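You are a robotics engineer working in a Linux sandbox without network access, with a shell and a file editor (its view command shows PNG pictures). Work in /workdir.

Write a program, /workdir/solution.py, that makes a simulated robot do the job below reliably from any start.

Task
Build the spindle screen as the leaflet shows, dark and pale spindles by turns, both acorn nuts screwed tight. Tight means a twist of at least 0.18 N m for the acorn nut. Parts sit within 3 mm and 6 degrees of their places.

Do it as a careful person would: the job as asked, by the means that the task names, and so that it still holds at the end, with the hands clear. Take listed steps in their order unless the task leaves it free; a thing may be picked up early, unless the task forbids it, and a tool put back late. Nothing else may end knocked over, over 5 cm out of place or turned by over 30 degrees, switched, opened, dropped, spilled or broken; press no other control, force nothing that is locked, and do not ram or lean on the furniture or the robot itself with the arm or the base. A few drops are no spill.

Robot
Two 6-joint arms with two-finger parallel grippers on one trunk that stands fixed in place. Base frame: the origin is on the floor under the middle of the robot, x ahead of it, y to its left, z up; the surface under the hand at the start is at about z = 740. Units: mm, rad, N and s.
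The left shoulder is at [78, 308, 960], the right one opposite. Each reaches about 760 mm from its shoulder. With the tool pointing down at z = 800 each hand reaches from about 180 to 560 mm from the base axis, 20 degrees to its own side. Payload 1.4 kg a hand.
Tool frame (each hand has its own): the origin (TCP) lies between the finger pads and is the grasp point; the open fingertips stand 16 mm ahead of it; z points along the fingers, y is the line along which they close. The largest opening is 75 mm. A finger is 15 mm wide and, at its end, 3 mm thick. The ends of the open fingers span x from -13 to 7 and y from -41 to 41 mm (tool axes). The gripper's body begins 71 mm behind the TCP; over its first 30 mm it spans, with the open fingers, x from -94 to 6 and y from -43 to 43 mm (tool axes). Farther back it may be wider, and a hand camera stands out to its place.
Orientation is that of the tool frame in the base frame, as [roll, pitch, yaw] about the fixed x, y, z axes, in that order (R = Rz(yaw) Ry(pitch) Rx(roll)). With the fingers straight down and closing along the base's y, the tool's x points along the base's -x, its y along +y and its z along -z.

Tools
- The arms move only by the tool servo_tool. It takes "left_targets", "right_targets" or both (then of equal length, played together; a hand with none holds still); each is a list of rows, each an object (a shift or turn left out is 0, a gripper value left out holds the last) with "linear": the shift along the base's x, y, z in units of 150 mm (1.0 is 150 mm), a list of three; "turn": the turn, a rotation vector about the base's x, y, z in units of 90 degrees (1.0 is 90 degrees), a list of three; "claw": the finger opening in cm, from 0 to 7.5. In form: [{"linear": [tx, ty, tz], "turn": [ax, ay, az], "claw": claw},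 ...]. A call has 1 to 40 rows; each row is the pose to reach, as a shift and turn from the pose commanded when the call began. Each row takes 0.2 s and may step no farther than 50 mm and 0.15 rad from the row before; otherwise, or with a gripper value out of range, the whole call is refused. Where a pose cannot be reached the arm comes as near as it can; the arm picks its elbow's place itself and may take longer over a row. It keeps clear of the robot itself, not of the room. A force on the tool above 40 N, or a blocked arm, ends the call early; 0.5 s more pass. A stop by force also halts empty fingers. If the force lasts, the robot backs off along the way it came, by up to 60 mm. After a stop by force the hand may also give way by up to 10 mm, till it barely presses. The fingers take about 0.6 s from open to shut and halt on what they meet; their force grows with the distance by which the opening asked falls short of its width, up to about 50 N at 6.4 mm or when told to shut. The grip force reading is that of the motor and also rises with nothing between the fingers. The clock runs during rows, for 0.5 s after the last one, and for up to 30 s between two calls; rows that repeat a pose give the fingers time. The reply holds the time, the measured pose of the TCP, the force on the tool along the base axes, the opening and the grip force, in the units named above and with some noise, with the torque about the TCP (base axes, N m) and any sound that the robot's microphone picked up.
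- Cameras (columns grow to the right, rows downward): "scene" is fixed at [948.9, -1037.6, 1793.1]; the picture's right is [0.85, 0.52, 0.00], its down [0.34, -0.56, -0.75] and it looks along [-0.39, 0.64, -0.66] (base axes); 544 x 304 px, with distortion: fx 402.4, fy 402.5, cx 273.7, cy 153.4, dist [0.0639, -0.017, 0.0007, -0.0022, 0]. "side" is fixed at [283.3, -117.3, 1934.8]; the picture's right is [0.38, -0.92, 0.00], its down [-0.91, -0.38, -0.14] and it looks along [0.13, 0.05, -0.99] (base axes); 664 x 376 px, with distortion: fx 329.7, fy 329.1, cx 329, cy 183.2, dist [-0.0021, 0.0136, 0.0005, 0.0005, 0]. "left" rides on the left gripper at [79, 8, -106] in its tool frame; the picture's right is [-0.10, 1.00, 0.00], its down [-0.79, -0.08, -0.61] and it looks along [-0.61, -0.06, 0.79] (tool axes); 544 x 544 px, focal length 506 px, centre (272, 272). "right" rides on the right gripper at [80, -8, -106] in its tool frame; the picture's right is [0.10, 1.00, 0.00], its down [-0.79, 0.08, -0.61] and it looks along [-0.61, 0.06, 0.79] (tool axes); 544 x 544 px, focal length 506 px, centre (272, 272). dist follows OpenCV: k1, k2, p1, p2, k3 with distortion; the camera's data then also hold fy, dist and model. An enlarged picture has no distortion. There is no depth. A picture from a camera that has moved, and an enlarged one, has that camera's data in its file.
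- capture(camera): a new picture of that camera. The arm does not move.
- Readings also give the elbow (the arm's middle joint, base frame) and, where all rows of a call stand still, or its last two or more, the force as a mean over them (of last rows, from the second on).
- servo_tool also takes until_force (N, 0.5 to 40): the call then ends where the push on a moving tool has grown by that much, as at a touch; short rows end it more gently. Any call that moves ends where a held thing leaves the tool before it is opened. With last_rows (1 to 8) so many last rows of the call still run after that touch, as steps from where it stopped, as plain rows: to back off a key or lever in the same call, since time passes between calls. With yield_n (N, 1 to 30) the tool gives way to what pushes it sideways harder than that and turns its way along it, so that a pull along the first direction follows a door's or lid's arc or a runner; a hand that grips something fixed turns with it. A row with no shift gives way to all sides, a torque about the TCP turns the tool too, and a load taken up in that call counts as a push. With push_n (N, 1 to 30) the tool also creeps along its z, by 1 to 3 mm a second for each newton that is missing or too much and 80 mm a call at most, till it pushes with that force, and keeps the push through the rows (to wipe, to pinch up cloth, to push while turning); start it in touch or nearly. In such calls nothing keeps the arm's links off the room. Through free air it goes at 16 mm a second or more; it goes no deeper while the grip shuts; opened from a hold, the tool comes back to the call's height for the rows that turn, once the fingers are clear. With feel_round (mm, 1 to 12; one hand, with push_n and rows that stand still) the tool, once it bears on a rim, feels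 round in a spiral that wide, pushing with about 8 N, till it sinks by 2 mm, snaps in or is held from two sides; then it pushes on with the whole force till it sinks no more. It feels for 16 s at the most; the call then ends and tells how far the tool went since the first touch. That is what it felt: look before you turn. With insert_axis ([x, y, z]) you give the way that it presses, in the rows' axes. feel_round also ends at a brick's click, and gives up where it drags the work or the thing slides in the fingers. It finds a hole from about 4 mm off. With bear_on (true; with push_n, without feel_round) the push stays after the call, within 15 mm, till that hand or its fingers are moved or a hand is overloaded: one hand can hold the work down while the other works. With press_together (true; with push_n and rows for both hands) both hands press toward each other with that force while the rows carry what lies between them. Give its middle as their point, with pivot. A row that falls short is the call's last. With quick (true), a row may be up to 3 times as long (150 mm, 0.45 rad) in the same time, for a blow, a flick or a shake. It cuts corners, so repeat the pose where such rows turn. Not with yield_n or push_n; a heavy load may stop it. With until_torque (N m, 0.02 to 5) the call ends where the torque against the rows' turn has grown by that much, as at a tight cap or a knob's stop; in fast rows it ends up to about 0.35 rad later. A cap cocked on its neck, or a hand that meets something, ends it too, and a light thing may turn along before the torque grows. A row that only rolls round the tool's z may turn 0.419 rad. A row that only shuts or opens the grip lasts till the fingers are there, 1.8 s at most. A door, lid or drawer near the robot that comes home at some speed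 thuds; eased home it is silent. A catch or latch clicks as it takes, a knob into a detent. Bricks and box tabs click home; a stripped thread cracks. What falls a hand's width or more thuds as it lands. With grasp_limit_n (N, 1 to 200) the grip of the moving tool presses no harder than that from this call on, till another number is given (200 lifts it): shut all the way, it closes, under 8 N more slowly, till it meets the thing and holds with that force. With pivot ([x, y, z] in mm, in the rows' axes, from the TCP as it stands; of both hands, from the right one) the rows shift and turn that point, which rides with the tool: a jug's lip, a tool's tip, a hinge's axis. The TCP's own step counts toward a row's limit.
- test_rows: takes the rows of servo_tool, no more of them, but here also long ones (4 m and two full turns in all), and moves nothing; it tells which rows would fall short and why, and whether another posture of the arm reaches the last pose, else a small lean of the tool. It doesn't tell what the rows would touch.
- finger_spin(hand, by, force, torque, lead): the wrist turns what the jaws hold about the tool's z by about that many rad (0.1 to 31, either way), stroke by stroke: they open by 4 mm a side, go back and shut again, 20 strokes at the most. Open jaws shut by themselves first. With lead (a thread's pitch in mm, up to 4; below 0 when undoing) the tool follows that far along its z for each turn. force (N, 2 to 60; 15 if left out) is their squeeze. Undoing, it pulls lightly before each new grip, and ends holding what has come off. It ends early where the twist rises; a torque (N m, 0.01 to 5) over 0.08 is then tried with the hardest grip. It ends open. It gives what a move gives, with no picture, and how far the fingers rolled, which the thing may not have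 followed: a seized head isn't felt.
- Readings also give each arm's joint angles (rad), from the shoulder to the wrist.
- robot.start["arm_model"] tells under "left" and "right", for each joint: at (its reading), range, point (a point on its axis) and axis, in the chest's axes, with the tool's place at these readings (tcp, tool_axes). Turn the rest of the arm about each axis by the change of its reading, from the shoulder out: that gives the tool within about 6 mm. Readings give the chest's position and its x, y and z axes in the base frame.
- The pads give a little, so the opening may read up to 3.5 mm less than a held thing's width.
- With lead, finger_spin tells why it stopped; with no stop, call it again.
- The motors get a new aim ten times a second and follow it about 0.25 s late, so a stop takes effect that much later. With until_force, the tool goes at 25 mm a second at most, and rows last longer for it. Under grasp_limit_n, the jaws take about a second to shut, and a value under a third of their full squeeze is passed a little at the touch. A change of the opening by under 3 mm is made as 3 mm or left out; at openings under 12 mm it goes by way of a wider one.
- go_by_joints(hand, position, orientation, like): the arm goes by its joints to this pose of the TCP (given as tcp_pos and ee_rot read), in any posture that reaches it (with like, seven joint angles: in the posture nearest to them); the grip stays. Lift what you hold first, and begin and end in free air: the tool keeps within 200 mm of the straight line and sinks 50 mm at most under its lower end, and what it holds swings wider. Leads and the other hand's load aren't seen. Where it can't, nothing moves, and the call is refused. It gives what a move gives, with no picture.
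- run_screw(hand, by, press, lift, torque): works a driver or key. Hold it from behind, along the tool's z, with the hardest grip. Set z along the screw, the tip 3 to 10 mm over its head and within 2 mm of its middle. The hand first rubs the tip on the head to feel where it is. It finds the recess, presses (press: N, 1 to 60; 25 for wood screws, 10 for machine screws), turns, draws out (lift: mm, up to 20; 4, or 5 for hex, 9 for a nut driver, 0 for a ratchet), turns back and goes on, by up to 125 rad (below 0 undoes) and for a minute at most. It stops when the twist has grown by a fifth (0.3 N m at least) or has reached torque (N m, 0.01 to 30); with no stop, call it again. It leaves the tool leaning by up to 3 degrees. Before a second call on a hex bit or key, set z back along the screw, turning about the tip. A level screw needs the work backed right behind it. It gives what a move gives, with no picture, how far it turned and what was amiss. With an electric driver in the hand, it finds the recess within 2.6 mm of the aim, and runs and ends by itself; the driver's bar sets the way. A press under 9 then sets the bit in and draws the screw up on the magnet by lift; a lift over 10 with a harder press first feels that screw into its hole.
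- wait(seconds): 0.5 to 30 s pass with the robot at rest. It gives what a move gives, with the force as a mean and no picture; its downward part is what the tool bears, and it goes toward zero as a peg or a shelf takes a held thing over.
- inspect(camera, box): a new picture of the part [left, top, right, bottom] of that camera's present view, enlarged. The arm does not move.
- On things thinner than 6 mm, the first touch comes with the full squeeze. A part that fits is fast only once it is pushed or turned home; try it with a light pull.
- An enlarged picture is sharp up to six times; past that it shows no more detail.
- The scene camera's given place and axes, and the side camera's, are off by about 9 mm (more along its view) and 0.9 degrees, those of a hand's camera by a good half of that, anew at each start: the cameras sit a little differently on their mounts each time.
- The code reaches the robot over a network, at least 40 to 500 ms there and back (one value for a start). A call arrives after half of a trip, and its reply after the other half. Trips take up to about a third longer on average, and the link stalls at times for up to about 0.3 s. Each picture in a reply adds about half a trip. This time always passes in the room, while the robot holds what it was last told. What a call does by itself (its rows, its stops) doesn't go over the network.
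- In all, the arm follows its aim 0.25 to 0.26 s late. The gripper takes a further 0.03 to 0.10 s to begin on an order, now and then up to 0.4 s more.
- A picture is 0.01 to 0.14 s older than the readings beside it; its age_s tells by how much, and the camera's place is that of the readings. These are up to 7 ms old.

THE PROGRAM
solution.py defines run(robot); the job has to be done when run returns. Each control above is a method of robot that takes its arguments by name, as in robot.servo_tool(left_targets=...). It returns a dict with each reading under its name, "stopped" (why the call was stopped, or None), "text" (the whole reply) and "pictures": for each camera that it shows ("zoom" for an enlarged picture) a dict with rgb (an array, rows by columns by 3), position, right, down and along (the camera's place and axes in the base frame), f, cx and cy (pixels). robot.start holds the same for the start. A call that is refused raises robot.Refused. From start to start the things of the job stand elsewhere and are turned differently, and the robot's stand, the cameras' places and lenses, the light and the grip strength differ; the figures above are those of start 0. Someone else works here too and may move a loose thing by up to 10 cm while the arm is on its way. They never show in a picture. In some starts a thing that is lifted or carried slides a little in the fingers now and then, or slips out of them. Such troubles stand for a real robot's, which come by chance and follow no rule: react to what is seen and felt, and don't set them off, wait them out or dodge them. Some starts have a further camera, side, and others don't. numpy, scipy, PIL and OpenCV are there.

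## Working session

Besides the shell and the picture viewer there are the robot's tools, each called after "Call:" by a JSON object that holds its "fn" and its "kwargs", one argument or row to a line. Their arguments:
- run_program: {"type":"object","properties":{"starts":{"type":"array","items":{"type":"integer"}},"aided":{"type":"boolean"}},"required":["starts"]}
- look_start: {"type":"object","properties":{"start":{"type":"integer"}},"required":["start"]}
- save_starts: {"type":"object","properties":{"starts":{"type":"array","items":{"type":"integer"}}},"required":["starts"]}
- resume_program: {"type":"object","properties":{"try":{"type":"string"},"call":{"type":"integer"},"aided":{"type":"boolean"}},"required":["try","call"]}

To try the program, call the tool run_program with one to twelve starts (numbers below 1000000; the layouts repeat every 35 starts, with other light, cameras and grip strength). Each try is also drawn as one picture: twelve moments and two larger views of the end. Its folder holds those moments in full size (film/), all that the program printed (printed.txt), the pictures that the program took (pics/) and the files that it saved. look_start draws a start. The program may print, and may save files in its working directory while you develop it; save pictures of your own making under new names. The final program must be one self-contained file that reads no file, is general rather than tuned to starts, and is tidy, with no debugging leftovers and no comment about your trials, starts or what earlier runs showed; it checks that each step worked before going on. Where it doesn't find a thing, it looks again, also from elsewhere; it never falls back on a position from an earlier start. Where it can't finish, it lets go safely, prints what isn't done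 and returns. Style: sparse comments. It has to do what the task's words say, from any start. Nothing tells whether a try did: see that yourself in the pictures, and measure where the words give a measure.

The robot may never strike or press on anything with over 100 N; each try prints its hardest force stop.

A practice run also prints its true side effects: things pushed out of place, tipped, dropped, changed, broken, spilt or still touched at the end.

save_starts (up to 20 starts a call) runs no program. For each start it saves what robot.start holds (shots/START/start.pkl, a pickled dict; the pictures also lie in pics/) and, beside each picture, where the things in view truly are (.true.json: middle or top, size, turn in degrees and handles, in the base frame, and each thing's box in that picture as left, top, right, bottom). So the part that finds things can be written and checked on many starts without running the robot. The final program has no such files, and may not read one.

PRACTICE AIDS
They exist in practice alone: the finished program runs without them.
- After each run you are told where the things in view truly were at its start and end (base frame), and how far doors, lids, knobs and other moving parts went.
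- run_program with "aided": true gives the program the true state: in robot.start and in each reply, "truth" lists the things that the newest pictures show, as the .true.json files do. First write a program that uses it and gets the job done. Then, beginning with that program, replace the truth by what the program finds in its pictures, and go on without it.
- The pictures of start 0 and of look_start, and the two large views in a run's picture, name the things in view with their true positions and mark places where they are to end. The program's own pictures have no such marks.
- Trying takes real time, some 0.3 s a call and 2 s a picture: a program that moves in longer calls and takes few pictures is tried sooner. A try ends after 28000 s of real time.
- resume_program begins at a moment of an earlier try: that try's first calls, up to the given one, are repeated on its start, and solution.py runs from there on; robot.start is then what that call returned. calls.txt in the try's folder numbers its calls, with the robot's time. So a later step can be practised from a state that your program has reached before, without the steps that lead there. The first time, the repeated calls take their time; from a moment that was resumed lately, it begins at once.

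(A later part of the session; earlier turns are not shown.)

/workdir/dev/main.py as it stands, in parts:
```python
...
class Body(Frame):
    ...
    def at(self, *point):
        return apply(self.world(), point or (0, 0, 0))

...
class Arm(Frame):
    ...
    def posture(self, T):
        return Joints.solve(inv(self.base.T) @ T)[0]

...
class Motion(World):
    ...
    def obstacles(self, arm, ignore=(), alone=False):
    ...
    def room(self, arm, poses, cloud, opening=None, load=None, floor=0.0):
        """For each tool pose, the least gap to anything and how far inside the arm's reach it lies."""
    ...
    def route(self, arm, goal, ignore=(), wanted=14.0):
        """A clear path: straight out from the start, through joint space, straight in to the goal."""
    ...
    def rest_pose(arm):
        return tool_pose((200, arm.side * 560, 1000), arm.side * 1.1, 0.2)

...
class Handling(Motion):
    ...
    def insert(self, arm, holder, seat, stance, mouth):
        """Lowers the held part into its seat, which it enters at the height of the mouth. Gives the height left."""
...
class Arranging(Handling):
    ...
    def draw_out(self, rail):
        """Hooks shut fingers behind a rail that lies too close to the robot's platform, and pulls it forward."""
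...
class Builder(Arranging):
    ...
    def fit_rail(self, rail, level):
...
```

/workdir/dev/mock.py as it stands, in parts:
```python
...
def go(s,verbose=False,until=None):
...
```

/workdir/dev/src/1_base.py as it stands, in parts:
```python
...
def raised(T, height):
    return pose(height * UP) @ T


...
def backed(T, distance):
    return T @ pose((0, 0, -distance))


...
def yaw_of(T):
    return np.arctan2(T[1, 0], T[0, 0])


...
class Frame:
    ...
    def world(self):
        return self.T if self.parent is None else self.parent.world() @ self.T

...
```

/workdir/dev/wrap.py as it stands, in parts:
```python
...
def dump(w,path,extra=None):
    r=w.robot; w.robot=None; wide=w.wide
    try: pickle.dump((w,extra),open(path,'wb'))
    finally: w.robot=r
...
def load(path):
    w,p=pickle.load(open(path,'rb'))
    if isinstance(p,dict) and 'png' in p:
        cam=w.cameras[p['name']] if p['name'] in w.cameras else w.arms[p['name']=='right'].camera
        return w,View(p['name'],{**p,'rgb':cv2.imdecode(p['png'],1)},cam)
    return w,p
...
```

```bash
cd /workdir; cat dev/wrap.py dev/mock.py
```

```text
"""dev wrapper: logging, overlays, checkpoints"""
import sys,os,copy,traceback,io; sys.path.insert(0,'/workdir/dev')
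from util import *
import main as M
class Rec:
    def __init__(s,robot): s.r=robot; s.start=robot.start; s.Refused=robot.Refused; s.n=0; s.t=0; s.truth=None
    def __getattr__(s,name):
        f=getattr(s.r,name)
        def g(**k):
            s.n+=1; r=f(**k); s.t=r.get('time',s.t); s.truth=r.get('truth') or s.truth
            if r.get('stopped') or 'short by' in r['text'] or name not in('servo_tool','capture','inspect','test_rows'): note('!!',name,r.get('stopped'),[l for l in r['text'].split('\n') if not l.startswith(('left_','right_','chest','time'))])
            elif any(x in r['text'] for x in('thud','click','crack','sound','heard')): note('SOUND',[l for l in r['text'].split('\n') if not l.startswith(('left_','right_','chest','time'))])
            return r
        return g
REC=None; LOG=None; T0=time.time(); NP=[0]
def fmt(v):
    if isinstance(v,(float,np.floating)): return '%.2f'%v
    if isinstance(v,np.ndarray) and v.shape==(6,): return '%s %s'%(v[:3].round(1),np.degrees(v[3:]).round(1))
    if isinstance(v,np.ndarray): return str(v.round(1))
    if isinstance(v,Body): return v.name
    return str(v)
def note(*a):
    line='[%d %.0fs] '%(REC.n if REC else 0,REC.t if REC else 0)+' '.join(fmt(v) for v in a)
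    if LOG: LOG.write(line+'\n'); LOG.flush()
    else: print(line)
M.note=note
def dump(w,path,extra=None):
    r=w.robot; w.robot=None; wide=w.wide
    try: pickle.dump((w,extra),open(path,'wb'))
    finally: w.robot=r
def slim(view):
    return dict(name=view.name,png=cv2.imencode('.png',view.rgb)[1],f=view.f,cx=view.centre[0],cy=view.centre[1])
def load(path):
    w,p=pickle.load(open(path,'rb'))
    if isinstance(p,dict) and 'png' in p:
        cam=w.cameras[p['name']] if p['name'] in w.cameras else w.arms[p['name']=='right'].camera
        return w,View(p['name'],{**p,'rgb':cv2.imdecode(p['png'],1)},cam)
    return w,p
def instrument(keep=True):
    os.makedirs('ov',exist_ok=True); depth=[0]
    def wrapm(name):
        f=getattr(World,name)
        def g(w,view,*a,**k):
            if depth[0]: return f(w,view,*a,**k)
            NP[0]+=1; n=NP[0]; t=time.process_time()
            if keep: dump(w,'ov/%03d.pkl'%n,slim(view))
            C=view.camera.world(); depth[0]=1
            try: th=f(w,view,*a,**k)
            finally: depth[0]=0
            d=difference(C,view.camera.world())
            note('  pic',n,view.name,name,'%.1fs'%(time.process_time()-t),'jump %.1f %.1f'%(np.linalg.norm(d[:3]),np.degrees(np.linalg.norm(d[3:]))),'n',len(th),'bad',[b.name for b in th if not th[b]])
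            cv2.imwrite('ov/%03d.jpg'%n,overlay(w,view,th,text='%d %s'%(n,view.name))[...,::-1],[1,88])
            return th
        setattr(World,name,g)
    wrapm('study'); wrapm('explore')
def begin(robot,keep=True,resume=None):
    global REC,LOG
    REC=Rec(robot); LOG=open('log.txt','w'); instrument(keep)
    if resume:
        w,n=pickle.load(open(resume,'rb')); w.robot=REC; REC.n=n
        for a in w.arms: a.note(robot.start)
    else: w=M.Builder(REC)
    return w
def checkpoint(w,name):
    dump(w,'ck_%s.pkl'%name,REC.n); note('CHECKPOINT',name,REC.n)
def guarded(f):
    try: f()
    except Exception: note('CRASH',traceback.format_exc()); print(traceback.format_exc()[-600:])
    note('END real %.0fs cpu %.0fs'%(time.time()-T0,time.process_time()))
"""kinematic mock: perfect vision, no forces; checks the planning on all layouts"""
import sys,traceback; sys.path.insert(0,'/workdir/dev')
from util import *
LAY=pickle.load(open('/workdir/dev/lay.pkl','rb'))
VERB=[False]
class Fake:
    class Refused(Exception): pass
    def __init__(s,st):
        s.start=st; s.t=0; s.n=0; s.pics=0; s.T={a:pose(st[a+'_tcp_pos'],Rotation.from_euler('xyz',st[a+'_ee_rot']).as_matrix()) for a in('left','right')}; s.o={'left':75,'right':75}; s.tw=0; s.turn=0; s.shut={}; s.tight=0
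    def servo_tool(s,**k):
        s.n+=1; s.t+=0.8; s.tw=0; rows=0
        for a in s.w.arms:
            R=k.get(a.name+'_targets')
            if not R: continue
            assert len(R)<=40; rows=len(R); prev=np.zeros(6); T0=s.T[a.name]; P=T0
            for r in R:
                c=np.r_[np.array(r['linear'])*150,np.array(r['turn'])*np.pi/2]; T=shifted(T0,c); d=difference(P,T); P=T; m=3 if k.get('quick') else 1
                if norm(d[:3])>50*m or norm(d[3:])>0.15*m: raise s.Refused('row %s'%d)
                if 'claw' in r:
                    o=r['claw']*10
                    if o==0 and s.shut.get(a.name): o=s.o[a.name]
                    elif o==0:
                        o=0; p=a.world()[:3,3]
                        if min(x.distance(apply(inv(s.w.plinth.world()),p[None]))[0] for x in s.w.plinth.solids[2:])<3 and p[2]<TABLE+180: o=9
                        else:
                            b=min([b for b in s.w.bodies if b.name in GRIPS],key=lambda b:min(x.distance(apply(inv(b.world()),p[None]))[0] for x in b.solids))
                            if min(x.distance(apply(inv(b.world()),p[None]))[0] for x in b.solids)<6: o=GRIPS[b.name].width-1
                    s.o[a.name]=o; s.shut[a.name]=r['claw']==0
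            s.T[a.name]=P
            s.tw=0.5*s.tight
        s.t+=0.2*rows
        out={'stopped':None,'text':''}
        for a,T in s.T.items(): out.update({a+'_tcp_pos':T[:3,3],a+'_ee_rot':Rotation.from_matrix(T[:3,:3]).as_euler('xyz'),a+'_opening':s.o[a],a+'_wrist_force':[0,0,0],a+'_moment':[0,0,s.tw]})
        return out
class Mock(Builder):
    def snap(s,arm): s.robot.pics+=1; s.robot.t+=0.4; return None
    def zoom(s,*a): return None
    def calibrate_camera(s,*a): return True
    def study(s,v): return {b:True for b in s.bodies if b.known}
    explore=study
    def screw(s,nut,height=None):
        s.robot.tight=not height
        super().screw(nut,height); return 0
def make(s,seed=0):
    st=pickle.load(open('/workdir/shots/%d/start.pkl'%s,'rb')); r=Fake(st); w=Mock(r); r.w=w; TP=truth(s); L=LAY[s]
    for b in w.loose[:5]: b.put(None,flat(*TP[b.name][:2,3],yaw_of(TP[b.name])),np.zeros(6)+1e-3)
    nuts=[n for n in L['nuts']]
    w.bare=np.zeros(Grid.SHAPE,bool); X=Grid.points(0); w.bare=(X[...,0]>L['edge'])&(abs(X[...,1])<600)&(X[...,0]<L['edge']+620)
    rg=np.random.default_rng(seed)
    for k,n in enumerate(w.nuts):
        if k<len(nuts): n.put(None,flat(*nuts[k],0),np.zeros(6)+1e-3)
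        else:
            free=w.free_table(w.loose)
            while True:
                p=np.array([rg.uniform(L['edge']+40,440),-np.sign(nuts[0][1])*rg.uniform(150,400),TABLE])
                if Grid.read(free,p)>45: break
            n.put(None,flat(*p[:2],0),np.zeros(6)+1e-3)
    return w
def fmt(v):
    if isinstance(v,(float,np.floating)): return '%.1f'%v
    if isinstance(v,np.ndarray): return str(v.round(0))
    if isinstance(v,Body): return v.name
    return str(v)
def go(s,verbose=False,until=None):
    w=make(s); t=time.process_time(); ev=[]; cur=['']
    def note(*a):
        if verbose: print('[%d %.0f %.0f]'%(w.robot.n,w.robot.t,time.process_time()-t),*map(fmt,a))
        if a[0] in('TROUBLE','MOVE','STOW','DRAW','SCREW','MISSED') or a[0]=='plan' and a[2]<2: ev.append(cur[0][:18]+': '+' '.join(map(fmt,a)))
    M.note=note
    try:
        for name,step in w.steps():
            cur[0]=name
            if name==until: return w
            if verbose: print('==',name)
            w.persist(step)
        res='ok'
    except Trouble as e: res='FAIL %s: %s'%(name,e)
    except Exception: res='CRASH '+traceback.format_exc()
    print('start',s,res,'calls',w.robot.n,'pics',w.robot.pics,'t %.0f cpu %.0f'%(w.robot.t,time.process_time()-t)); print('\n'.join('     '+e[:150] for e in ev[:14]),flush=True)
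    return w
if __name__=='__main__':
    v='-v' in sys.argv
    for s in sys.argv[1:]:
        if s!='-v': go(int(s),v)
```

```bash
cd /workdir; (python dev/mock.py 26 -v > /tmp/m26.txt 2>&1 &  python dev/mock.py 11 -v > /tmp/m11.txt 2>&1; wait); grep -n -A25 "second nut" /tmp/m26.txt | cut -c1-160 | head -50; grep -n -B6 -A16 "DRAW" /tmp/m11.txt | cut -c1-160 | head -60; python -c "
import pickle
L=pickle.load(open('/workdir/dev/lay.pkl','rb'))
for s in L: print(s,L[s]['edge'],[tuple(map(round,n)) for n in L[s]['nuts']])"
```

```text
366:== the second nut
367-[507 1164 19] plan nut -99 None
368-[507 1164 20] plan nut -99 None
369-[507 1164 20] plan nut -99 None
370-[507 1164 20] plan nut -99 None
371-[507 1164 20] plan nut -99 None
372-[507 1164 20] plan nut -99 None
373-[507 1164 20] plan nut -99 None
374-[507 1164 20] plan nut -99 None
375-[507 1164 20] plan nut -99 None
376-[507 1164 20] plan nut -99 None
377-[507 1164 20] plan nut -99 None
378-[507 1164 21] plan nut -99 None
379-[507 1164 21] plan nut -99 None
380-[507 1164 21] TROUBLE Trouble('there is no place for the nut')
381-[509 1171 21] plan nut -99 None
382-[509 1171 21] plan nut -99 None
383-[509 1171 21] plan nut -99 None
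384-[509 1171 21] plan nut -99 None
385-[509 1171 21] plan nut -99 None
386-[509 1171 21] plan nut -99 None
387-[509 1171 21] plan nut -99 None
388-[509 1171 22] plan nut -99 None
389-[509 1171 22] plan nut -99 None
390-[509 1171 22] plan nut -99 None
391-[509 1171 22] plan nut -99 None
--
465:start 26 FAIL the second nut: there is no place for the nut calls 509 pics 133 t 1171 cpu 28
466-     the inlaid rail: plan inlaid rail -99 None
467-     the inlaid rail: STOW nut [ 328. -160.] 0.0 36.0
468-     the inlaid rail: DRAW left 16 2.7
469-     the first nut: SCREW 10.0 34
470:     the second nut: plan nut -99 None
471:     the second nut: plan nut -99 None
472:     the second nut: plan nut -99 None
473:     the second nut: plan nut -99 None
474:     the second nut: plan nut -99 None
475:     the second nut: plan nut -99 None
476:     the second nut: plan nut -99 None
477:     the second nut: plan nut -99 None
478:     the second nut: plan nut -99 None
479:     the second nut: plan nut -99 None
304-[394 855 16]    push 0.3 4.5 [0 0 0]
305-[395 856 16]    home 0.4 0.5 [0 0 0]
306-[396 857 16]    home 0.4 -3.5 [0 0 0]
307-[399 862 16] stands -3.5 True [0. 0. 0.] 0.0
308-== the inlaid rail
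309-[399 862 16] plan inlaid rail -99 None
310:[399 862 16] DRAW left 18 -5.1
311-[402 872 16] seen True 18.0 [0. 0. 0. 0. 0. 0.]
312-[403 874 16] seen True 17.3 [0. 0. 0. 0. 0. 0.]
313-[404 875 16] settled 0.0 [ 0. -0.  0. -0. -0.  0.]
314-[405 879 16]    drawn [0 0 0]
315-[406 881 19] TROUBLE Trouble("the left arm can't get clear")
316-[406 881 22] TROUBLE Trouble("the left arm can't get clear")
317-[409 896 25] plan inlaid rail 8.9 ('right', [0.5, 0.0, -0.87, 0.0, -0.0, 21.0])
318-[412 907 25] seen True 21.3 [0. 0. 0. 0. 0. 0.]
319-[413 909 25] seen True 20.2 [0. 0. 0. 0. 0. 0.]
320-[414 911 25] settled 0.1 [ 0.  0.  0.  0. -0. -0.]
321-[415 912 25] opening 33 [0 0 0]
322-[418 916 25] lifted [-0. -0. 24. -0.  0. -0.] [0 0 0] 33
323-[424 937 25] in hand [0. 0. 0. 0. 0. 0.] doubt 13.4
324-[425 938 25]    down 48.0 0.1 48.0 [0 0 0]
325-[426 939 25]    down 43.0 0.2 43.0 [0 0 0]
326-[426 939 25] in hand [0. 0. 0. 0. 0. 0.] doubt 13.3
--
440-[629 1476 30] TIGHT 168.0 0.0 193.3
441-== clearing the hands
442-start 11 ok calls 632 pics 164 t 1489 cpu 30
443-     bringing the plint: MOVE [509. -23.] -92.0 [430. -15.] -90.0 2
444-     bringing the plint: STOW nut [320. 100.] 0.0 39.0
445-     the inlaid rail: plan inlaid rail -99 None
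446:     the inlaid rail: DRAW left 18 -5.1
447-     the inlaid rail: TROUBLE Trouble("the left arm can't get clear")
448-     the inlaid rail: TROUBLE Trouble("the left arm can't get clear")
449-     the first nut: SCREW 10.0 34
450-     the second nut: SCREW 10.0 34
451-     tightening the nut: SCREW 10.0 34
452-     tightening the nut: SCREW 10.0 34
453-     tightening the nut: SCREW 10.0 34
0 251.00919300282143 [(386, 142), (316, -341)]
2 248.71809643474452 [(410, 360), (345, -277)]
4 164.4373494679743 [(224, -144)]
6 156.77584541677768 [(200, -174), (319, 214)]
8 254.73309629702138 [(411, 186), (343, -339)]
10 203.02408092949958 [(328, 229), (366, -395)]
12 159.6170132309384 [(377, 196), (294, -313)]
14 206.46744543132723 [(334, 229), (249, -365)]
16 152.77479318628312 [(310, -176), (251, 233)]
18 253.4985126596203 [(424, 213), (384, -314)]
20 205.09794823008983 [(291, 281), (248, -185)]
22 253.30919517722776 [(313, 196), (327, -395)]
24 154.13925750595033 [(249, -216), (250, 289)]
26 110.45198679778323 [(249, -181), (321, -238)]
28 203.5948686340315 [(382, 219), (353, -460)]
30 206.09242324728757 [(351, -330), (262, 71)]
32 157.83120497415968 [(281, 136), (257, -418)]
34 249.91021576074476 [(335, 211), (318, -338)]
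1 197.44927893016663 [(269, 172), (275, -246)]
3 149.56645235803185 [(261, -108), (298, 460)]
5 253.06138824433532 [(305, -235), (331, 332)]
7 203.01164185262712 [(435, 419), (281, -128)]
9 156.8163385070097 [(219, -236), (234, 265)]
11 155.93492042821856 [(366, -335), (365, 102)]
13 202.16937037266607 [(360, -318), (336, 291)]
15 204.95268076571335 [(441, 386), (237, -216)]
17 118.36422743996039 [(185, -163)]
19 152.91268719041918 [(207, 308), (272, -177)]
21 188.76817184050074 [(249, 351), (360, -336)]
23 251.37700314507433 [(340, 383)]
25 200.9476451653411 [(373, 242), (280, -292)]
27 191.86100011389598 [(277, -153), (252, 401)]
29 254.2448795769847 [(430, -413), (324, 157)]
31 249.6954734495698 [(345, -219), (337, 328)]
33 249.95862134338287 [(366, 325), (300, -197)]
```

```bash
cd /workdir; cat > /tmp/a.py <<'E'
import sys; sys.path.insert(0,'/workdir/dev')
from wrap import *
for s in (26,11):
    w,_=load('/workdir/runs/020_start%d/ck_01.pkl'%s)
    for b in w.loose: print(s,b.name,b.at().round(),round(np.degrees(yaw_of(b.world()))))
E
python /tmp/a.py; ls shots/26/pics; grep -n "STOW\|DRAW\|first nut" /tmp/m26.txt | head
```

```text
26 plinth [419.  68. 740.] 98
26 inlaid rail [186.  21. 740.] 92
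26 pierced rail [271. 121. 740.] 88
26 dark rack [443. 404. 740.] -81
26 pale rack [ 360. -305.  740.] -77
26 nut [ 249. -177.  740.] 0
26 nut [288. 386. 740.] 0
11 plinth [510. -24. 740.] 87
11 inlaid rail [182. -17. 740.] 93
11 pierced rail [280. -61. 740.] 102
11 dark rack [409. 333. 740.] -107
11 pale rack [ 499. -370.  740.] -103
11 nut [368. 102. 740.] 1
11 nut [ 367. -334.  740.] 0
000_left.json
000_left.png
000_left.true.json
000_right.json
000_right.png
000_right.true.json
000_scene.json
000_scene.png
000_scene.true.json
000_side.json
000_side.png
000_side.true.json
294:[375 816 15] STOW nut [ 328. -160.] 0.0 36.0
298:[384 830 15] DRAW left 16 2.7
327:== the first nut
467:     the inlaid rail: STOW nut [ 328. -160.] 0.0 36.0
468:     the inlaid rail: DRAW left 16 2.7
469:     the first nut: SCREW 10.0 34
```

View /workdir/shots/26/pics/000_scene.png

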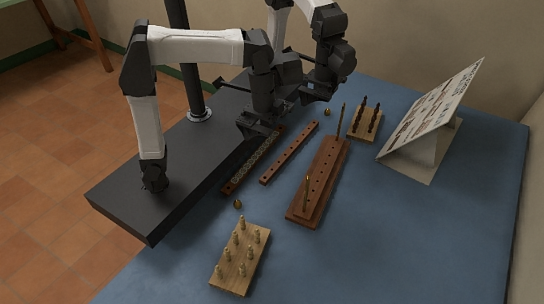

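```bash
cd /workdir; python - <<'E'
import pickle,json,numpy as np
L=pickle.load(open('dev/lay.pkl','rb')); L[26]['nuts']=[(249,-177),(288,386)]; pickle.dump(L,open('dev/lay.pkl','wb'))
j=json.load(open('shots/26/pics/000_scene.true.json'))
print(type(j)); 
t=j if isinstance(j,list) else j.get('things',j)
for x in (t if isinstance(t,list) else [t]): print(str(x)[:260])
E
```

```text
<class 'dict'>
{'name': 'screen plinth', 'centre': [418.0, 65.0, 843.0], 'size': [400.0, 100.0, 207.0], 'yaw': -82.0, 'tilt': 0, 'foot_top_z': [740.0, 947.0], 'box': [285, 102, 351, 231]}
{'name': 'bobbin spindle', 'centre': [316.0, -241.0, 789.0], 'size': [16.0, 16.0, 78.0], 'yaw': -77.0, 'tilt': 0, 'foot_top_z': [750.0, 828.0], 'box': [239, 215, 246, 231]}
{'name': 'ball spindle', 'centre': [411.0, 422.0, 789.0], 'size': [17.0, 17.0, 78.0], 'yaw': -81.0, 'tilt': 0, 'foot_top_z': [750.0, 828.0], 'box': [359, 102, 365, 118]}
{'name': 'bobbin spindle', 'centre': [327.0, -290.0, 789.0], 'size': [16.0, 16.0, 78.0], 'yaw': -77.0, 'tilt': 0, 'foot_top_z': [750.0, 828.0], 'box': [231, 230, 239, 246]}
{'name': 'ball spindle', 'centre': [403.0, 471.0, 789.0], 'size': [17.0, 17.0, 78.0], 'yaw': -81.0, 'tilt': 0, 'foot_top_z': [750.0, 828.0], 'box': [361, 95, 368, 110]}
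{'name': 'ball spindle', 'centre': [419.0, 372.0, 789.0], 'size': [17.0, 17.0, 78.0], 'yaw': -81.0, 'tilt': 0, 'foot_top_z': [750.0, 828.0], 'box': [356, 110, 362, 125]}
{'name': 'bobbin spindle', 'centre': [339.0, -338.0, 789.0], 'size': [16.0, 16.0, 78.0], 'yaw': -77.0, 'tilt': 0, 'foot_top_z': [750.0, 828.0], 'box': [223, 247, 231, 262]}
{'name': 'ball spindle', 'centre': [427.0, 323.0, 789.0], 'size': [17.0, 17.0, 78.0], 'yaw': -81.0, 'tilt': 0, 'foot_top_z': [750.0, 828.0], 'box': [352, 118, 359, 134]}
{'name': 'bobbin spindle', 'centre': [350.0, -387.0, 789.0], 'size': [16.0, 16.0, 78.0], 'yaw': -77.0, 'tilt': 0, 'foot_top_z': [750.0, 828.0], 'box': [214, 265, 223, 280]}
{'name': 'ball spindle', 'centre': [461.0, 455.0, 789.0], 'size': [17.0, 17.0, 78.0], 'yaw': -81.0, 'tilt': 0, 'foot_top_z': [750.0, 828.0], 'box': [374, 102, 381, 113]}
{'name': 'ball spindle', 'centre': [469.0, 406.0, 789.0], 'size': [17.0, 17.0, 78.0], 'yaw': -81.0, 'tilt': 0, 'foot_top_z': [750.0, 828.0], 'box': [371, 110, 377, 121]}
{'name': 'bobbin spindle', 'centre': [387.0, -302.0, 789.0], 'size': [16.0, 16.0, 78.0], 'yaw': -77.0, 'tilt': 0, 'foot_top_z': [750.0, 828.0], 'box': [246, 245, 254, 261]}
{'name': 'ball spindle', 'centre': [477.0, 356.0, 789.0], 'size': [17.0, 17.0, 78.0], 'yaw': -81.0, 'tilt': 0, 'foot_top_z': [750.0, 828.0], 'box': [368, 118, 375, 133]}
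{'name': 'bobbin spindle', 'centre': [398.0, -350.0, 789.0], 'size': [16.0, 16.0, 78.0], 'yaw': -77.0, 'tilt': 0, 'foot_top_z': [750.0, 828.0], 'box': [239, 262, 246, 278]}
{'name': 'pierced rail', 'centre': [270.0, 119.0, 751.0], 'size': [370.0, 26.0, 22.0], 'yaw': -92.0, 'tilt': 0, 'foot_top_z': [740.0, 762.0], 'box': [259, 119, 319, 186]}
{'name': 'inlaid rail', 'centre': [185.0, 19.0, 751.0], 'size': [380.0, 34.0, 22.0], 'yaw': -88.0, 'tilt': 0, 'foot_top_z': [740.0, 762.0], 'box': [220, 123, 287, 197]}
```

```bash
cd /workdir; cat dev/util.py; cat tools_mont.py; python tools_mont.py /tmp/m.png 4 480 $(for s in 0 2 3 6 7 9 10 12 13 15 16 17 19 21 26 32; do ls shots/$s/pics/000_side.png 2>/dev/null; done)
```

```text
import os; os.environ['OMP_NUM_THREADS']='1'; os.environ['OPENBLAS_NUM_THREADS']='1'
import sys,pickle,json,glob,time; sys.path.insert(0,'/workdir/dev')
import main as M; from main import *
from show import sheet,lab,plot
cv2.setNumThreads(1)
np.set_printoptions(precision=2,suppress=True,linewidth=170)
def truth(s):
    import calib
    tr={}
    for f in glob.glob(f'/workdir/shots/{s%35}/pics/*.true.json'):
        for t in json.load(open(f))['things']: tr[(t['name'],tuple(t['centre']))]=t
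    T=calib.truth_poses(list(tr.values()))
    return {'plinth':T['screen plinth'],'pierced rail':T['pierced rail'],'inlaid rail':T['inlaid rail'],'dark rack':T['ball spindle'],'pale rack':T['bobbin spindle']}
def undist(p):
    if 'dist' not in p: return p
    K=np.array([[p['f'],0,p['cx']-.5],[0,p['fy'],p['cy']-.5],[0,0,1]]); K2=K.copy(); K2[1,1]=p['f']
    return {**p,'rgb':cv2.undistort(p['rgb'],K,np.array(p['dist']),None,K2)}
def overlay(w,view,there=None,z=1,text='',bodies=None,screened=True):
    im=cv2.resize((255*(view.rgb/255.)**0.75).astype(np.uint8),None,fx=z,fy=z,interpolation=cv2.INTER_CUBIC)
    for b,(X,n) in w.outlines(view,bodies or w.bodies,screened).items():
        col=(0,255,0) if there is None or there.get(b) else (255,0,255)
        for p in view.project(apply(b.world(),X))[0]: cv2.circle(im,(int((p[0]*z-.5)*16),int((p[1]*z-.5)*16)),10,col,-1,cv2.LINE_AA,4)
    cv2.putText(im,str(text),(4,16),0,0.55,(255,255,0),1,cv2.LINE_AA); return im
def classes(c):
    im=np.zeros(Grid.SHAPE+(3,),np.uint8)
    for k,col in(('table',(40,60,160)),('red',(220,40,40)),('yellow',(230,220,40)),('bright',(255,255,255))): im[c[k]]=col
    return np.ascontiguousarray(im[::-1,::-1])
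import sys, numpy as np
from PIL import Image, ImageDraw
def mont(files,out,cols=3,w=None,crop=None):
    ims=[Image.open(f).convert('RGB') for f in files]
    if crop: ims=[i.crop(crop) for i in ims]
    if w: ims=[i.resize((w,int(i.height*w/i.width)),Image.LANCZOS) for i in ims]
    W=max(i.width for i in ims);H=max(i.height for i in ims)
    rows=(len(ims)+cols-1)//cols
    M=Image.new('RGB',(W*cols,H*rows))
    d=ImageDraw.Draw(M)
    for k,i in enumerate(ims):
        M.paste(i,((k%cols)*W,(k//cols)*H)); d.text(((k%cols)*W+3,(k//cols)*H+3),files[k].split('/')[-1],fill=(255,255,0))
    M.save(out)
if __name__=='__main__':
    mont(sys.argv[4:],sys.argv[1],int(sys.argv[2]),int(sys.argv[3]) or None)
```

View /tmp/m.png

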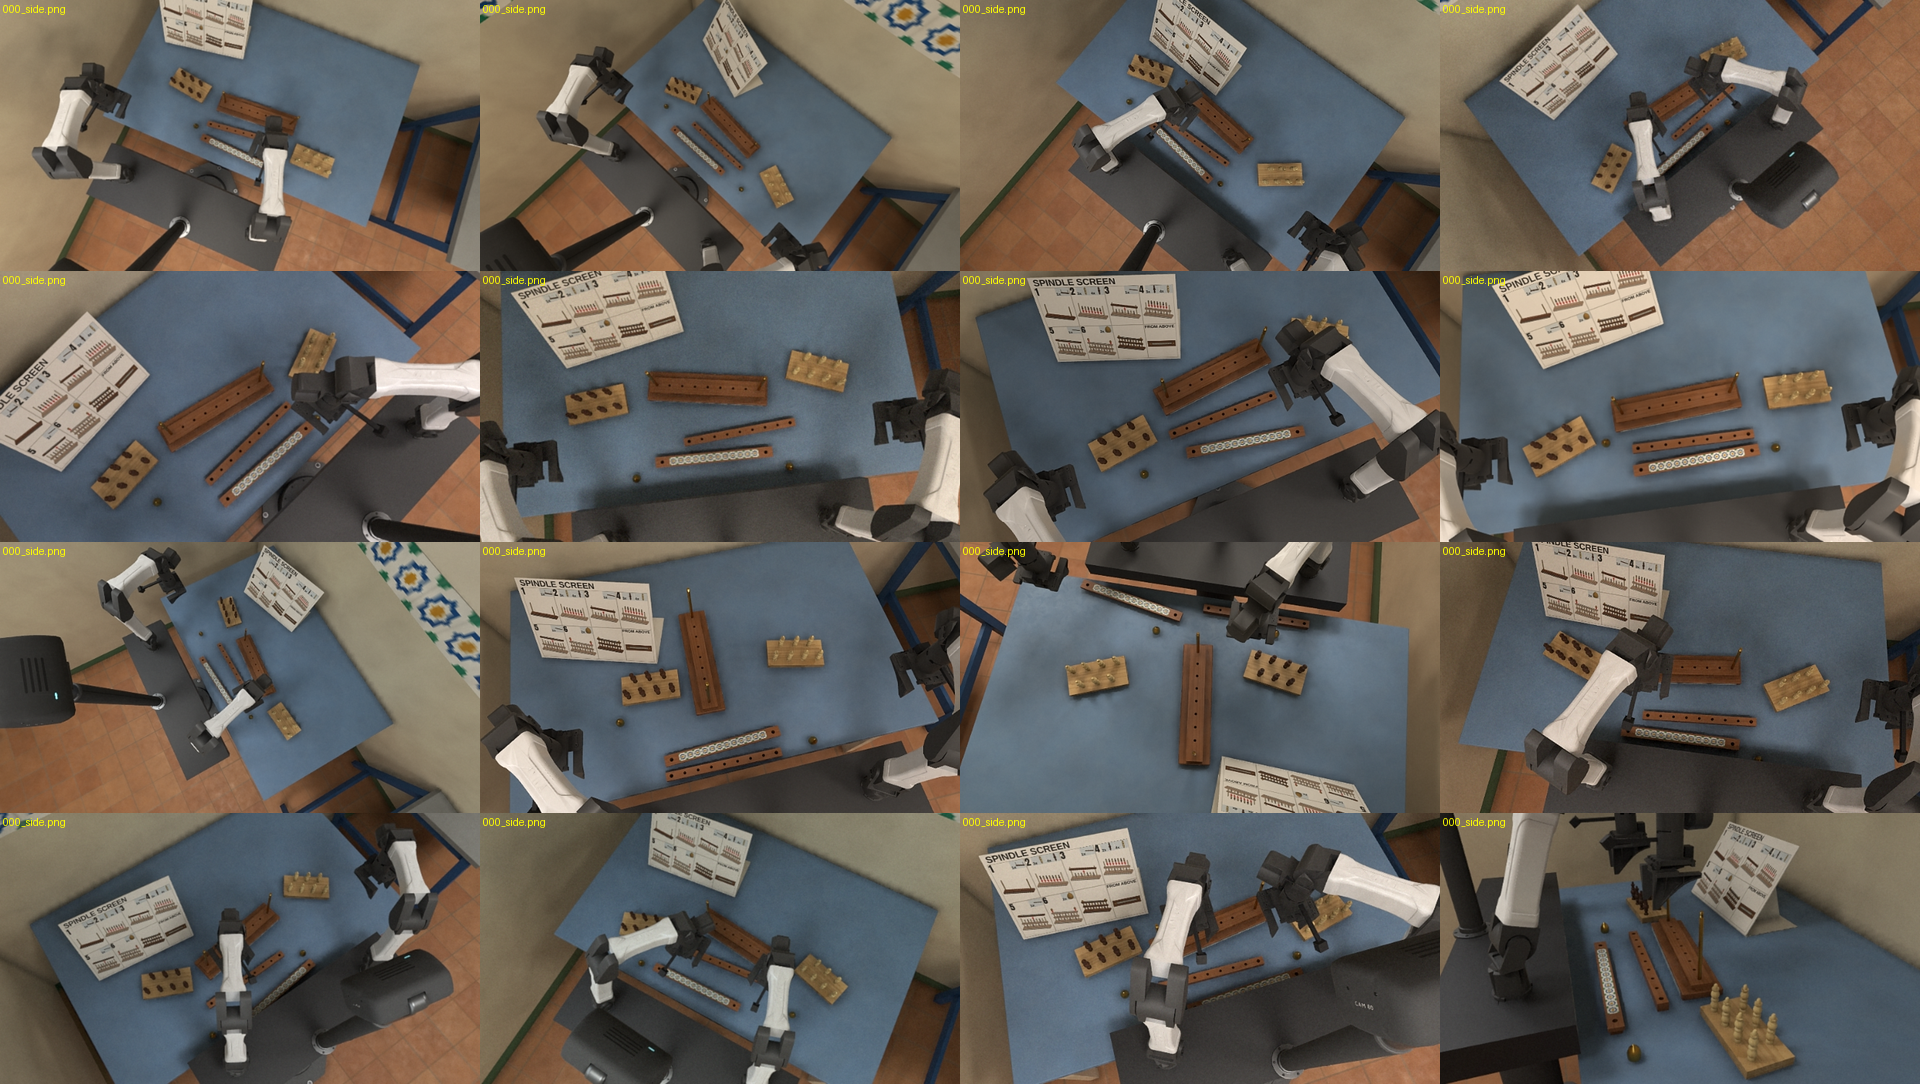

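```bash
cd /workdir; for s in 11 26; do echo "#### $s"; awk '/===== 17/,/===== 18/' runs/020_start$s/log.txt | grep -v "  pic\|   down\|   push\|   home" | cut -c1-210 | head -60; done; grep -n "RAIL_WAYS\|tilt" /tmp/src_v2/6_job.py | head -12
```

```text
#### 11
[563 907s] ===== 17 the inlaid rail
[563 907s] plan inlaid rail -99 None
[563 907s] DRAW right 8 9.05
[569 929s] seen True 0.86 [0.2 0.  0. ] [ 0.  -0.  -0.1]
[571 930s] seen True 0.85 [-0. -0. -0.] [ 0. -0. -0.]
[574 934s] settled 1.03 [-0.3 -0.7  0.7] [-0.1 -0.2 -0.5]
[575 935s]    press [0.6 1.5 1.1]
[576 936s]    press [ 0.8 -1.6  5.9]
[577 939s]    drawn [-3.9 -2.3  0.9]
[592 983s]    now [189.4 -17.4 740. ] 92.82
[592 983s] plan inlaid rail -99 None
[592 983s] DRAW right 8 9.04
[595 987s] seen True 1.09 [-0.3  0.3 -0. ] [-0.   0.  -0.1]
[597 989s] seen True 1.09 [-0.6  0.5 -0. ] [-0.   0.  -0.1]
[601 994s] settled 1.13 [ 0.3 -0.3  1. ] [-0.1 -0.1  0.1]
[602 994s]    press [-0.8 -2.2  2.3]
[603 995s]    press [-0.2 -1.3  6.3]
[604 998s]    drawn [-4.4 -3.7  1.1]
[618 1041s]    now [188.9 -17.  740. ] 92.70
[618 1041s] plan inlaid rail -99 None
[618 1041s] DRAW right 8 9.05
[621 1045s] seen True 4.12 [ 5.1  0.3 -0. ] [ 0.  -0.  -0.3]
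[623 1047s] seen True 4.12 [ 4.4  0.3 -0. ] [ 0.  -0.  -0.2]
[624 1049s] settled 0.78 [-0.5  0.1 -0.6] [0.  0.2 0.4]
[625 1050s]    press [-1.8 -3.7  2.2]
[626 1051s]    press [ 0.2 -1.9  8. ]
[627 1054s]    drawn [-4.6 -2.6  1. ]
[641 1096s]    now [193.3 -15.9 740. ] 92.65
[641 1096s] plan inlaid rail -2.61 ('right', [0.64, 0.26, -0.72, 0.0, 0.0, 25.0])
[644 1102s] seen True 2.27 [5.3 1.1 0. ] [-0.   0.  -0.1]
[646 1104s] seen True 2.03 [5.2 1.6 0. ] [-0.  -0.  -0.1]
[652 1111s] settled 2.71 [ 2.2  1.6 -0. ] [ 0.8 -1.4  0.7]
[653 1112s] !! servo_tool stopped in row 1 (right hand): the force on the tool passed its limit at 40 N (the readings are from after the stop); the commanded pose is now the measured one ["right joints allow a 
[653 1112s] opening 39.00 [-1.1 -0.2 -1.8]
[654 1113s] TROUBLE Trouble('the fingers missed the inlaid rail')
[665 1152s] plan inlaid rail -2.28 ('right', [0.64, 0.26, -0.72, -0.0, -0.0, 25.0])
[671 1172s] seen True 0.93 [-0.1  0.1 -0. ] [-0. -0.  0.]
[673 1174s] seen True 0.95 [-0.1  0.1 -0. ] [-0. -0.  0.]
[679 1180s] settled 3.05 [ 2.4  1.9 -0.2] [ 0.9 -1.   0.7]
[680 1181s] !! servo_tool stopped in row 1 (right hand): the force on the tool passed its limit at 40 N (the readings are from after the stop); the commanded pose is now the measured one ["right joints allow a 
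[680 1181s] opening 38.70 [-0.1 -0.3 -2. ]
[681 1182s] TROUBLE Trouble('the fingers missed the inlaid rail')
[692 1220s] plan inlaid rail -2.97 ('right', [0.64, 0.26, -0.72, 0.0, 0.0, 25.0])
[698 1239s] seen True 0.81 [-0.   0.3  0. ] [ 0. -0.  0.]
[700 1241s] seen True 0.83 [-0.1  0.3  0. ] [ 0.  -0.   0.1]
[706 1247s] settled 2.84 [1.8 2.1 0.6] [ 1.1 -0.9  0.9]
[707 1249s] opening 34.50 [ 0.2 -2.5  9.8]
[711 1253s] lifted [ 0.1 -0.7 23.6] [ 0.3 -1.3  0.7] [-0.3 -0.1 -4.7] 34.50
[719 1274s] in hand [0.7 0.5 0. ] [-1.1 -0.2  1.3] doubt 0.45
[723 1278s] in hand [0.  0.1 0.1] [-0.1  0.1 -0.1] doubt 0.59
[727 1282s] MISSED
[731 1288s] in hand [-9.  -6.8 -0.9] [ 12.9   0.1 -11.1] doubt 1.34
[731 1288s] TROUBLE Trouble('the plinth has been moved')
[732 1294s] STOW inlaid rail [264.   0.] 96.00 39.54
[741 1308s] set down 0.54 -1.76 [-0.1 -1.2  7. ]
[744 1312s] plan inlaid rail 6.25 ('left', [-0.5, 0.0, -0.87, 0.0, 0.0, 21.0])
[751 1336s] seen True 0.94 [ 0.1 -0.4 -0. ] [ 0.  -0.   0.1]
[753 1338s] seen True 0.87 [ 0.1 -0.6 -0. ] [ 0.  -0.   0.1]
[756 1341s] settled 0.57 [-0.1  0.4  0.4] [ 0.3  0.2 -0.1]
[757 1343s] opening 33.60 [ 2.8 -2.6 -0.4]
#### 26
[532 867s] ===== 17 the inlaid rail
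[532 867s] plan inlaid rail -99 None
[532 867s] DRAW right 8 9.10
[538 888s] seen True 0.87 [-0.3 -0.  -0. ] [-0.   0.   0.1]
[540 890s] seen True 0.86 [-0.6 -0.  -0. ] [-0.  -0.   0.1]
[544 895s] settled 0.84 [-0.2 -0.8  0. ] [-0.6  0.1 -0.3]
[545 896s]    press [-2.5 -2.7  2.4]
[546 897s]    press [-1.  -3.7  7.3]
[547 900s]    drawn [-2.8 -3.6  0.8]
[566 963s]    now [186.3  21.1 740. ] 91.63
[566 963s] plan inlaid rail -99 None
[566 963s] DRAW right 8 9.10
[572 984s] seen True 4.09 [4.1 0.1 0. ] [-0. -0. -0.]
[574 986s] seen True 4.09 [3.7 0.1 0. ] [ 0. -0. -0.]
[576 989s] settled 0.95 [ 0.6 -0.   0.8] [-0.1 -0.   0.2]
[577 990s]    press [-0.4  0.   2.7]
[578 991s]    press [-0.8 -2.3  6. ]
[579 992s]    press [ 1.5 -4.1 11.4]
[580 995s]    drawn [-3.4 -2.5  1.5]
[598 1056s]    now [189.3  21.3 740. ] 91.66
[598 1056s] plan inlaid rail -2.59 ('right', [0.64, 0.26, -0.72, 0.0, 0.0, 25.0])
[604 1077s] seen True 2.71 [ 3.7  2.4 -0. ] [ 0.  -0.   0.1]
[606 1079s] seen True 2.33 [ 3.9  2.9 -0. ] [ 0.  -0.   0.1]
[612 1087s] settled 1.69 [-1.1 -1.1 -0.7] [-0.4  0.5  0.4]
[613 1088s] opening 34.20 [ 0.1 -0.1 -0.1]
[617 1093s] lifted [ 0.4 -1.2 23.7] [-0.7  0.4 -0.1] [-0.4  0.  -4.4] 34.20
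[625 1111s] in hand [-2.7  0.5  2.9] [-1.3  0.1  1.2] doubt 1.27
[630 1116s] in hand [ 0.1 -0.2 -0. ] [ 0.  -0.1  0.1] doubt 1.23
[635 1123s] in hand [ 0.3 -0.1 -0.1] [ 0.6  0.3 -0.7] doubt 0.84
[640 1128s] in hand [ 0.  -0.1 -0.1] [-0.  -0.1  0.1] doubt 0.87
[645 1134s] in hand [-4.4 10.  -1.6] [-0.6 -0.2  0.1] doubt 1.41
[650 1139s] in hand [ 0. -0. -0.] [-0.  0.  0.] doubt 1.50
[650 1139s] TROUBLE Trouble('the inlaid rail has moved in the fingers')
[650 1139s] STOW inlaid rail [288.  60.] 90.00 38.95
[656 1152s] set down 2.79 11.60 [-2.1 -4.9 15.3]
[665 1180s] plan inlaid rail 8.67 ('left', [-0.5, 0.0, -0.87, 0.0, 0.0, 21.0])
[668 1185s] seen True 0.65 [ 0.1 -0.3 -0. ] [ 0. -0.  0.]
[670 1187s] seen True 0.69 [ 0.  -0.3 -0. ] [ 0. -0.  0.]
[674 1192s] settled 1.08 [-0.7  0.7  0.4] [ 0.9 -0.1  0.1]
[675 1193s] opening 33.60 [ 1.6 -1.6 -0.5]
[679 1197s] !! servo_tool stopped in row 3 (left hand): the held thing left the tool; the commanded pose is now the measured one ["left joints allow a turn about the tool's z of: [1.222, -2.967]", 'stopped in r
[679 1197s] TROUBLE Trouble('the inlaid rail slipped out of the fingers')
[681 1208s] MISSING inlaid rail [297.8  57.1 765.4]
[687 1220s] FOUND inlaid rail [300.6  57.3 740. ] True
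[687 1220s] plan inlaid rail 7.33 ('left', [-0.64, 0.0, -0.77, 0.0, 0.0, 21.0])
[690 1226s] seen True 0.51 [ 0. -0. -0.] [-0. -0. -0.]
[692 1228s] seen True 0.57 [ 0.  -0.1 -0. ] [ 0. -0. -0.]
[695 1232s] settled 0.87 [-0.   0.6 -0.6] [ 1.  -0.1  0.3]
[696 1233s] opening 33.60 [-3.1  1.   1. ]
[700 1237s] lifted [ 0.  -0.  22.7] [0.1 0.1 0.2] [ 0.1  0.2 -4.3] 33.60
[711 1266s] in hand [ 0.6  0.  -0.5] [ 0.6 -0.  -0.5] doubt 0.62
[715 1270s] in hand [ 0. -0.  0.] [-0.  -0.   0.1] doubt 0.64
[720 1277s] in hand [ 0. -0.  0.] [ 0.   0.1 -0. ] doubt 0.72
[724 1281s] in hand [-0.1  0.  -0. ] [-0.  -0.1  0. ] doubt 0.69
[744 1306s] lies -0.77 [True, True] [-0.4 -0.4  0.2] [-0.6 -0.   0. ]
[744 1306s] CHECKPOINT 18 744
[744 1306s] ===== 18 the first nut
6:    def __init__(self, width, turns, ways, tilts=(0,)):
9:        ways = [(tool_pose(at, 0, lean * DEG), tilt, cost) for at, lean, cost in ways for tilt in tilts]
10:        self.costs = np.array([cost + abs(tilt) / 6 for _, tilt, cost in ways])
13:        self.poses = np.array([shifted(T, np.array([0, 0, abs(tilt) / 5, tilt * DEG, 0, 0])) for T, tilt, _ in ways])
16:RAIL_WAYS = [((x, 0, 21), lean, abs(x) / 20 + abs(lean - 10) / 25) for x in range(-63, 64, 21) for lean in range(-20, 51, 10)]
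23:         "pierced rail": Grips(26, 2, RAIL_WAYS, (-20, -10, 0, 10, 20)),
24:         "inlaid rail": Grips(34, 2, RAIL_WAYS, (-20, -10, 0, 10, 20))}
305:        poses = np.array([pose(spot + 5 * UP, rot(np.cross(UP, out) * tilt * DEG)) @ tool_pose((0, 0, 0), yaw_of(rail.world()) + turn, lean * DEG)
306:                          @ pose((0, 0, -16)) for tilt in (15, 25, 35, 45) for turn in (0, np.pi) for lean in (-15, 0, 15)])
515:        note("stands", height, there.get(spindle), spindle.T[:3, 3] - seat[:3, 3], np.degrees(tilt_of(spindle.T)))
522:        return np.abs(apply(body.T, ends) - apply(seat, ends))[:, 2].max() < 2.5 and tilt_of(body.T) < 5 * DEG
```

```bash
cd /workdir; cat > /tmp/a.py <<'E'
import sys; sys.path.insert(0,'/workdir/dev')
from mock import *
w=go(11,until='the inlaid rail')
M.note=lambda *a: print(*map(fmt,a))
for b in w.loose: print(b.name,b.at().round(),round(np.degrees(yaw_of(b.world()))))
try: w.draw_out(w.inlaid)
except Trouble as e: print(e)
arm=w.arms[0]; T=arm.world(); print(T.round(2), np.degrees(arm.posture(T)).round()); print(w.arms[1].world().round(1))
cloud=w.obstacles(arm)
print(w.room(arm,[T,raised(T,25),raised(T,60),raised(T,110),backed(T,45),backed(T,130),w.rest_pose(arm)],cloud))
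print(w.room(arm,[T,raised(T,25),raised(T,60),raised(T,110),backed(T,45),backed(T,130),w.rest_pose(arm)],w.obstacles(arm,alone=True)))
E
python /tmp/a.py
```

```text
plinth [430. -15. 740.] -90
inlaid rail [180. -16. 740.] 93
pierced rail [430. -15. 832.] -90
dark rack [407. 334. 740.] -107
pale rack [ 499. -368.  740.] -102
nut [ 366. -335.  740.] 0
nut [320. 100. 740.] -15
DRAW left 18 -5.1
seen True 18.0 [0. 0. 0. 0. 0. 0.]
seen True 17.3 [0. 0. 0. 0. 0. 0.]
settled 0.0 [ 0. -0.  0. -0. -0.  0.]
   drawn [0 0 0]
   now [240. -13. 740.] 93.0
[[ -0.44  -0.89   0.09 199.97]
 [ -0.87   0.45   0.18 559.95]
 [ -0.2    0.    -0.98 999.99]
 [  0.     0.     0.     1.  ]] [62.  4. 95. 70. -0. -1.]
[[ -0.5  -0.8  -0.  196. ]
 [ -0.8   0.5  -0.  -69. ]
 [  0.   -0.   -1.  913.8]
 [  0.    0.    0.    1. ]]
(array([25., 25., 25., 25., 25., 25., 25.]), array([ 64.83,  44.59,  15.04, -33.32,  29.36, -47.14,  64.86]))
(array([25., 25., 25., 25., 25., 25., 25.]), array([ 64.83,  44.59,  15.04, -33.32,  29.36, -47.14,  64.86]))
```

```bash
cd /workdir; cat > /tmp/a.py <<'E'
import sys; sys.path.insert(0,'/workdir/dev')
from mock import *
w=go(11,until='the inlaid rail')
M.note=lambda *a: print(*map(fmt,a))
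try: w.fit_rail(w.inlaid,UPPER_LEVEL)
except Trouble as e: print(e)
arm=w.arms[0]; T=arm.world(); print(T.round(2), np.degrees(arm.posture(T)).round()); print(w.arms[1].world().round(1))
cloud=w.obstacles(arm)
print(w.room(arm,[T,raised(T,25),raised(T,60),raised(T,110),backed(T,45),backed(T,130),w.rest_pose(arm)],cloud))
print(w.room(arm,[T,raised(T,25),raised(T,60),raised(T,110),backed(T,45),backed(T,130),w.rest_pose(arm)],w.obstacles(arm,alone=True)))
for k in range(6):
    t=time.time(); print(w.route(arm,w.rest_pose(arm)) is not None,time.time()-t)
pickle.dump(w,open('/tmp/w11.pkl','wb'))
E
python /tmp/a.py
```

```text
plan inlaid rail -99 None
DRAW left 18 -5.1
seen True 18.0 [0. 0. 0. 0. 0. 0.]
seen True 17.3 [0. 0. 0. 0. 0. 0.]
settled 0.0 [ 0. -0.  0. -0. -0.  0.]
   drawn [0 0 0]
the left arm can't get clear
[[ -0.05   0.64  -0.77 215.31]
 [  1.     0.03  -0.04 -14.05]
 [  0.    -0.77  -0.64 803.29]
 [  0.     0.     0.     1.  ]] [-51.  66.  60.  89.  38.  49.]
[[  -0.4    0.9    0.1  200. ]
 [   0.9    0.5   -0.2 -560. ]
 [  -0.2   -0.    -1.  1000. ]
 [   0.     0.     0.     1. ]]
(array([  4.97,   6.31,  11.83,  25.  , -24.98,   0.17,  25.  ]), array([  -4.53,  -16.28,  -34.95,  -66.65,  -52.8 , -133.14,   63.12]))
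(array([  4.97,   6.31,  11.83,  25.  , -24.98,   0.17,  25.  ]), array([  -4.53,  -16.28,  -34.95,  -66.65,  -52.8 , -133.14,   63.12]))
False 1.6659963130950928
False 1.6566882133483887
False 1.680856704711914
True 0.8740806579589844
False 1.6421408653259277
False 1.5310442447662354
```

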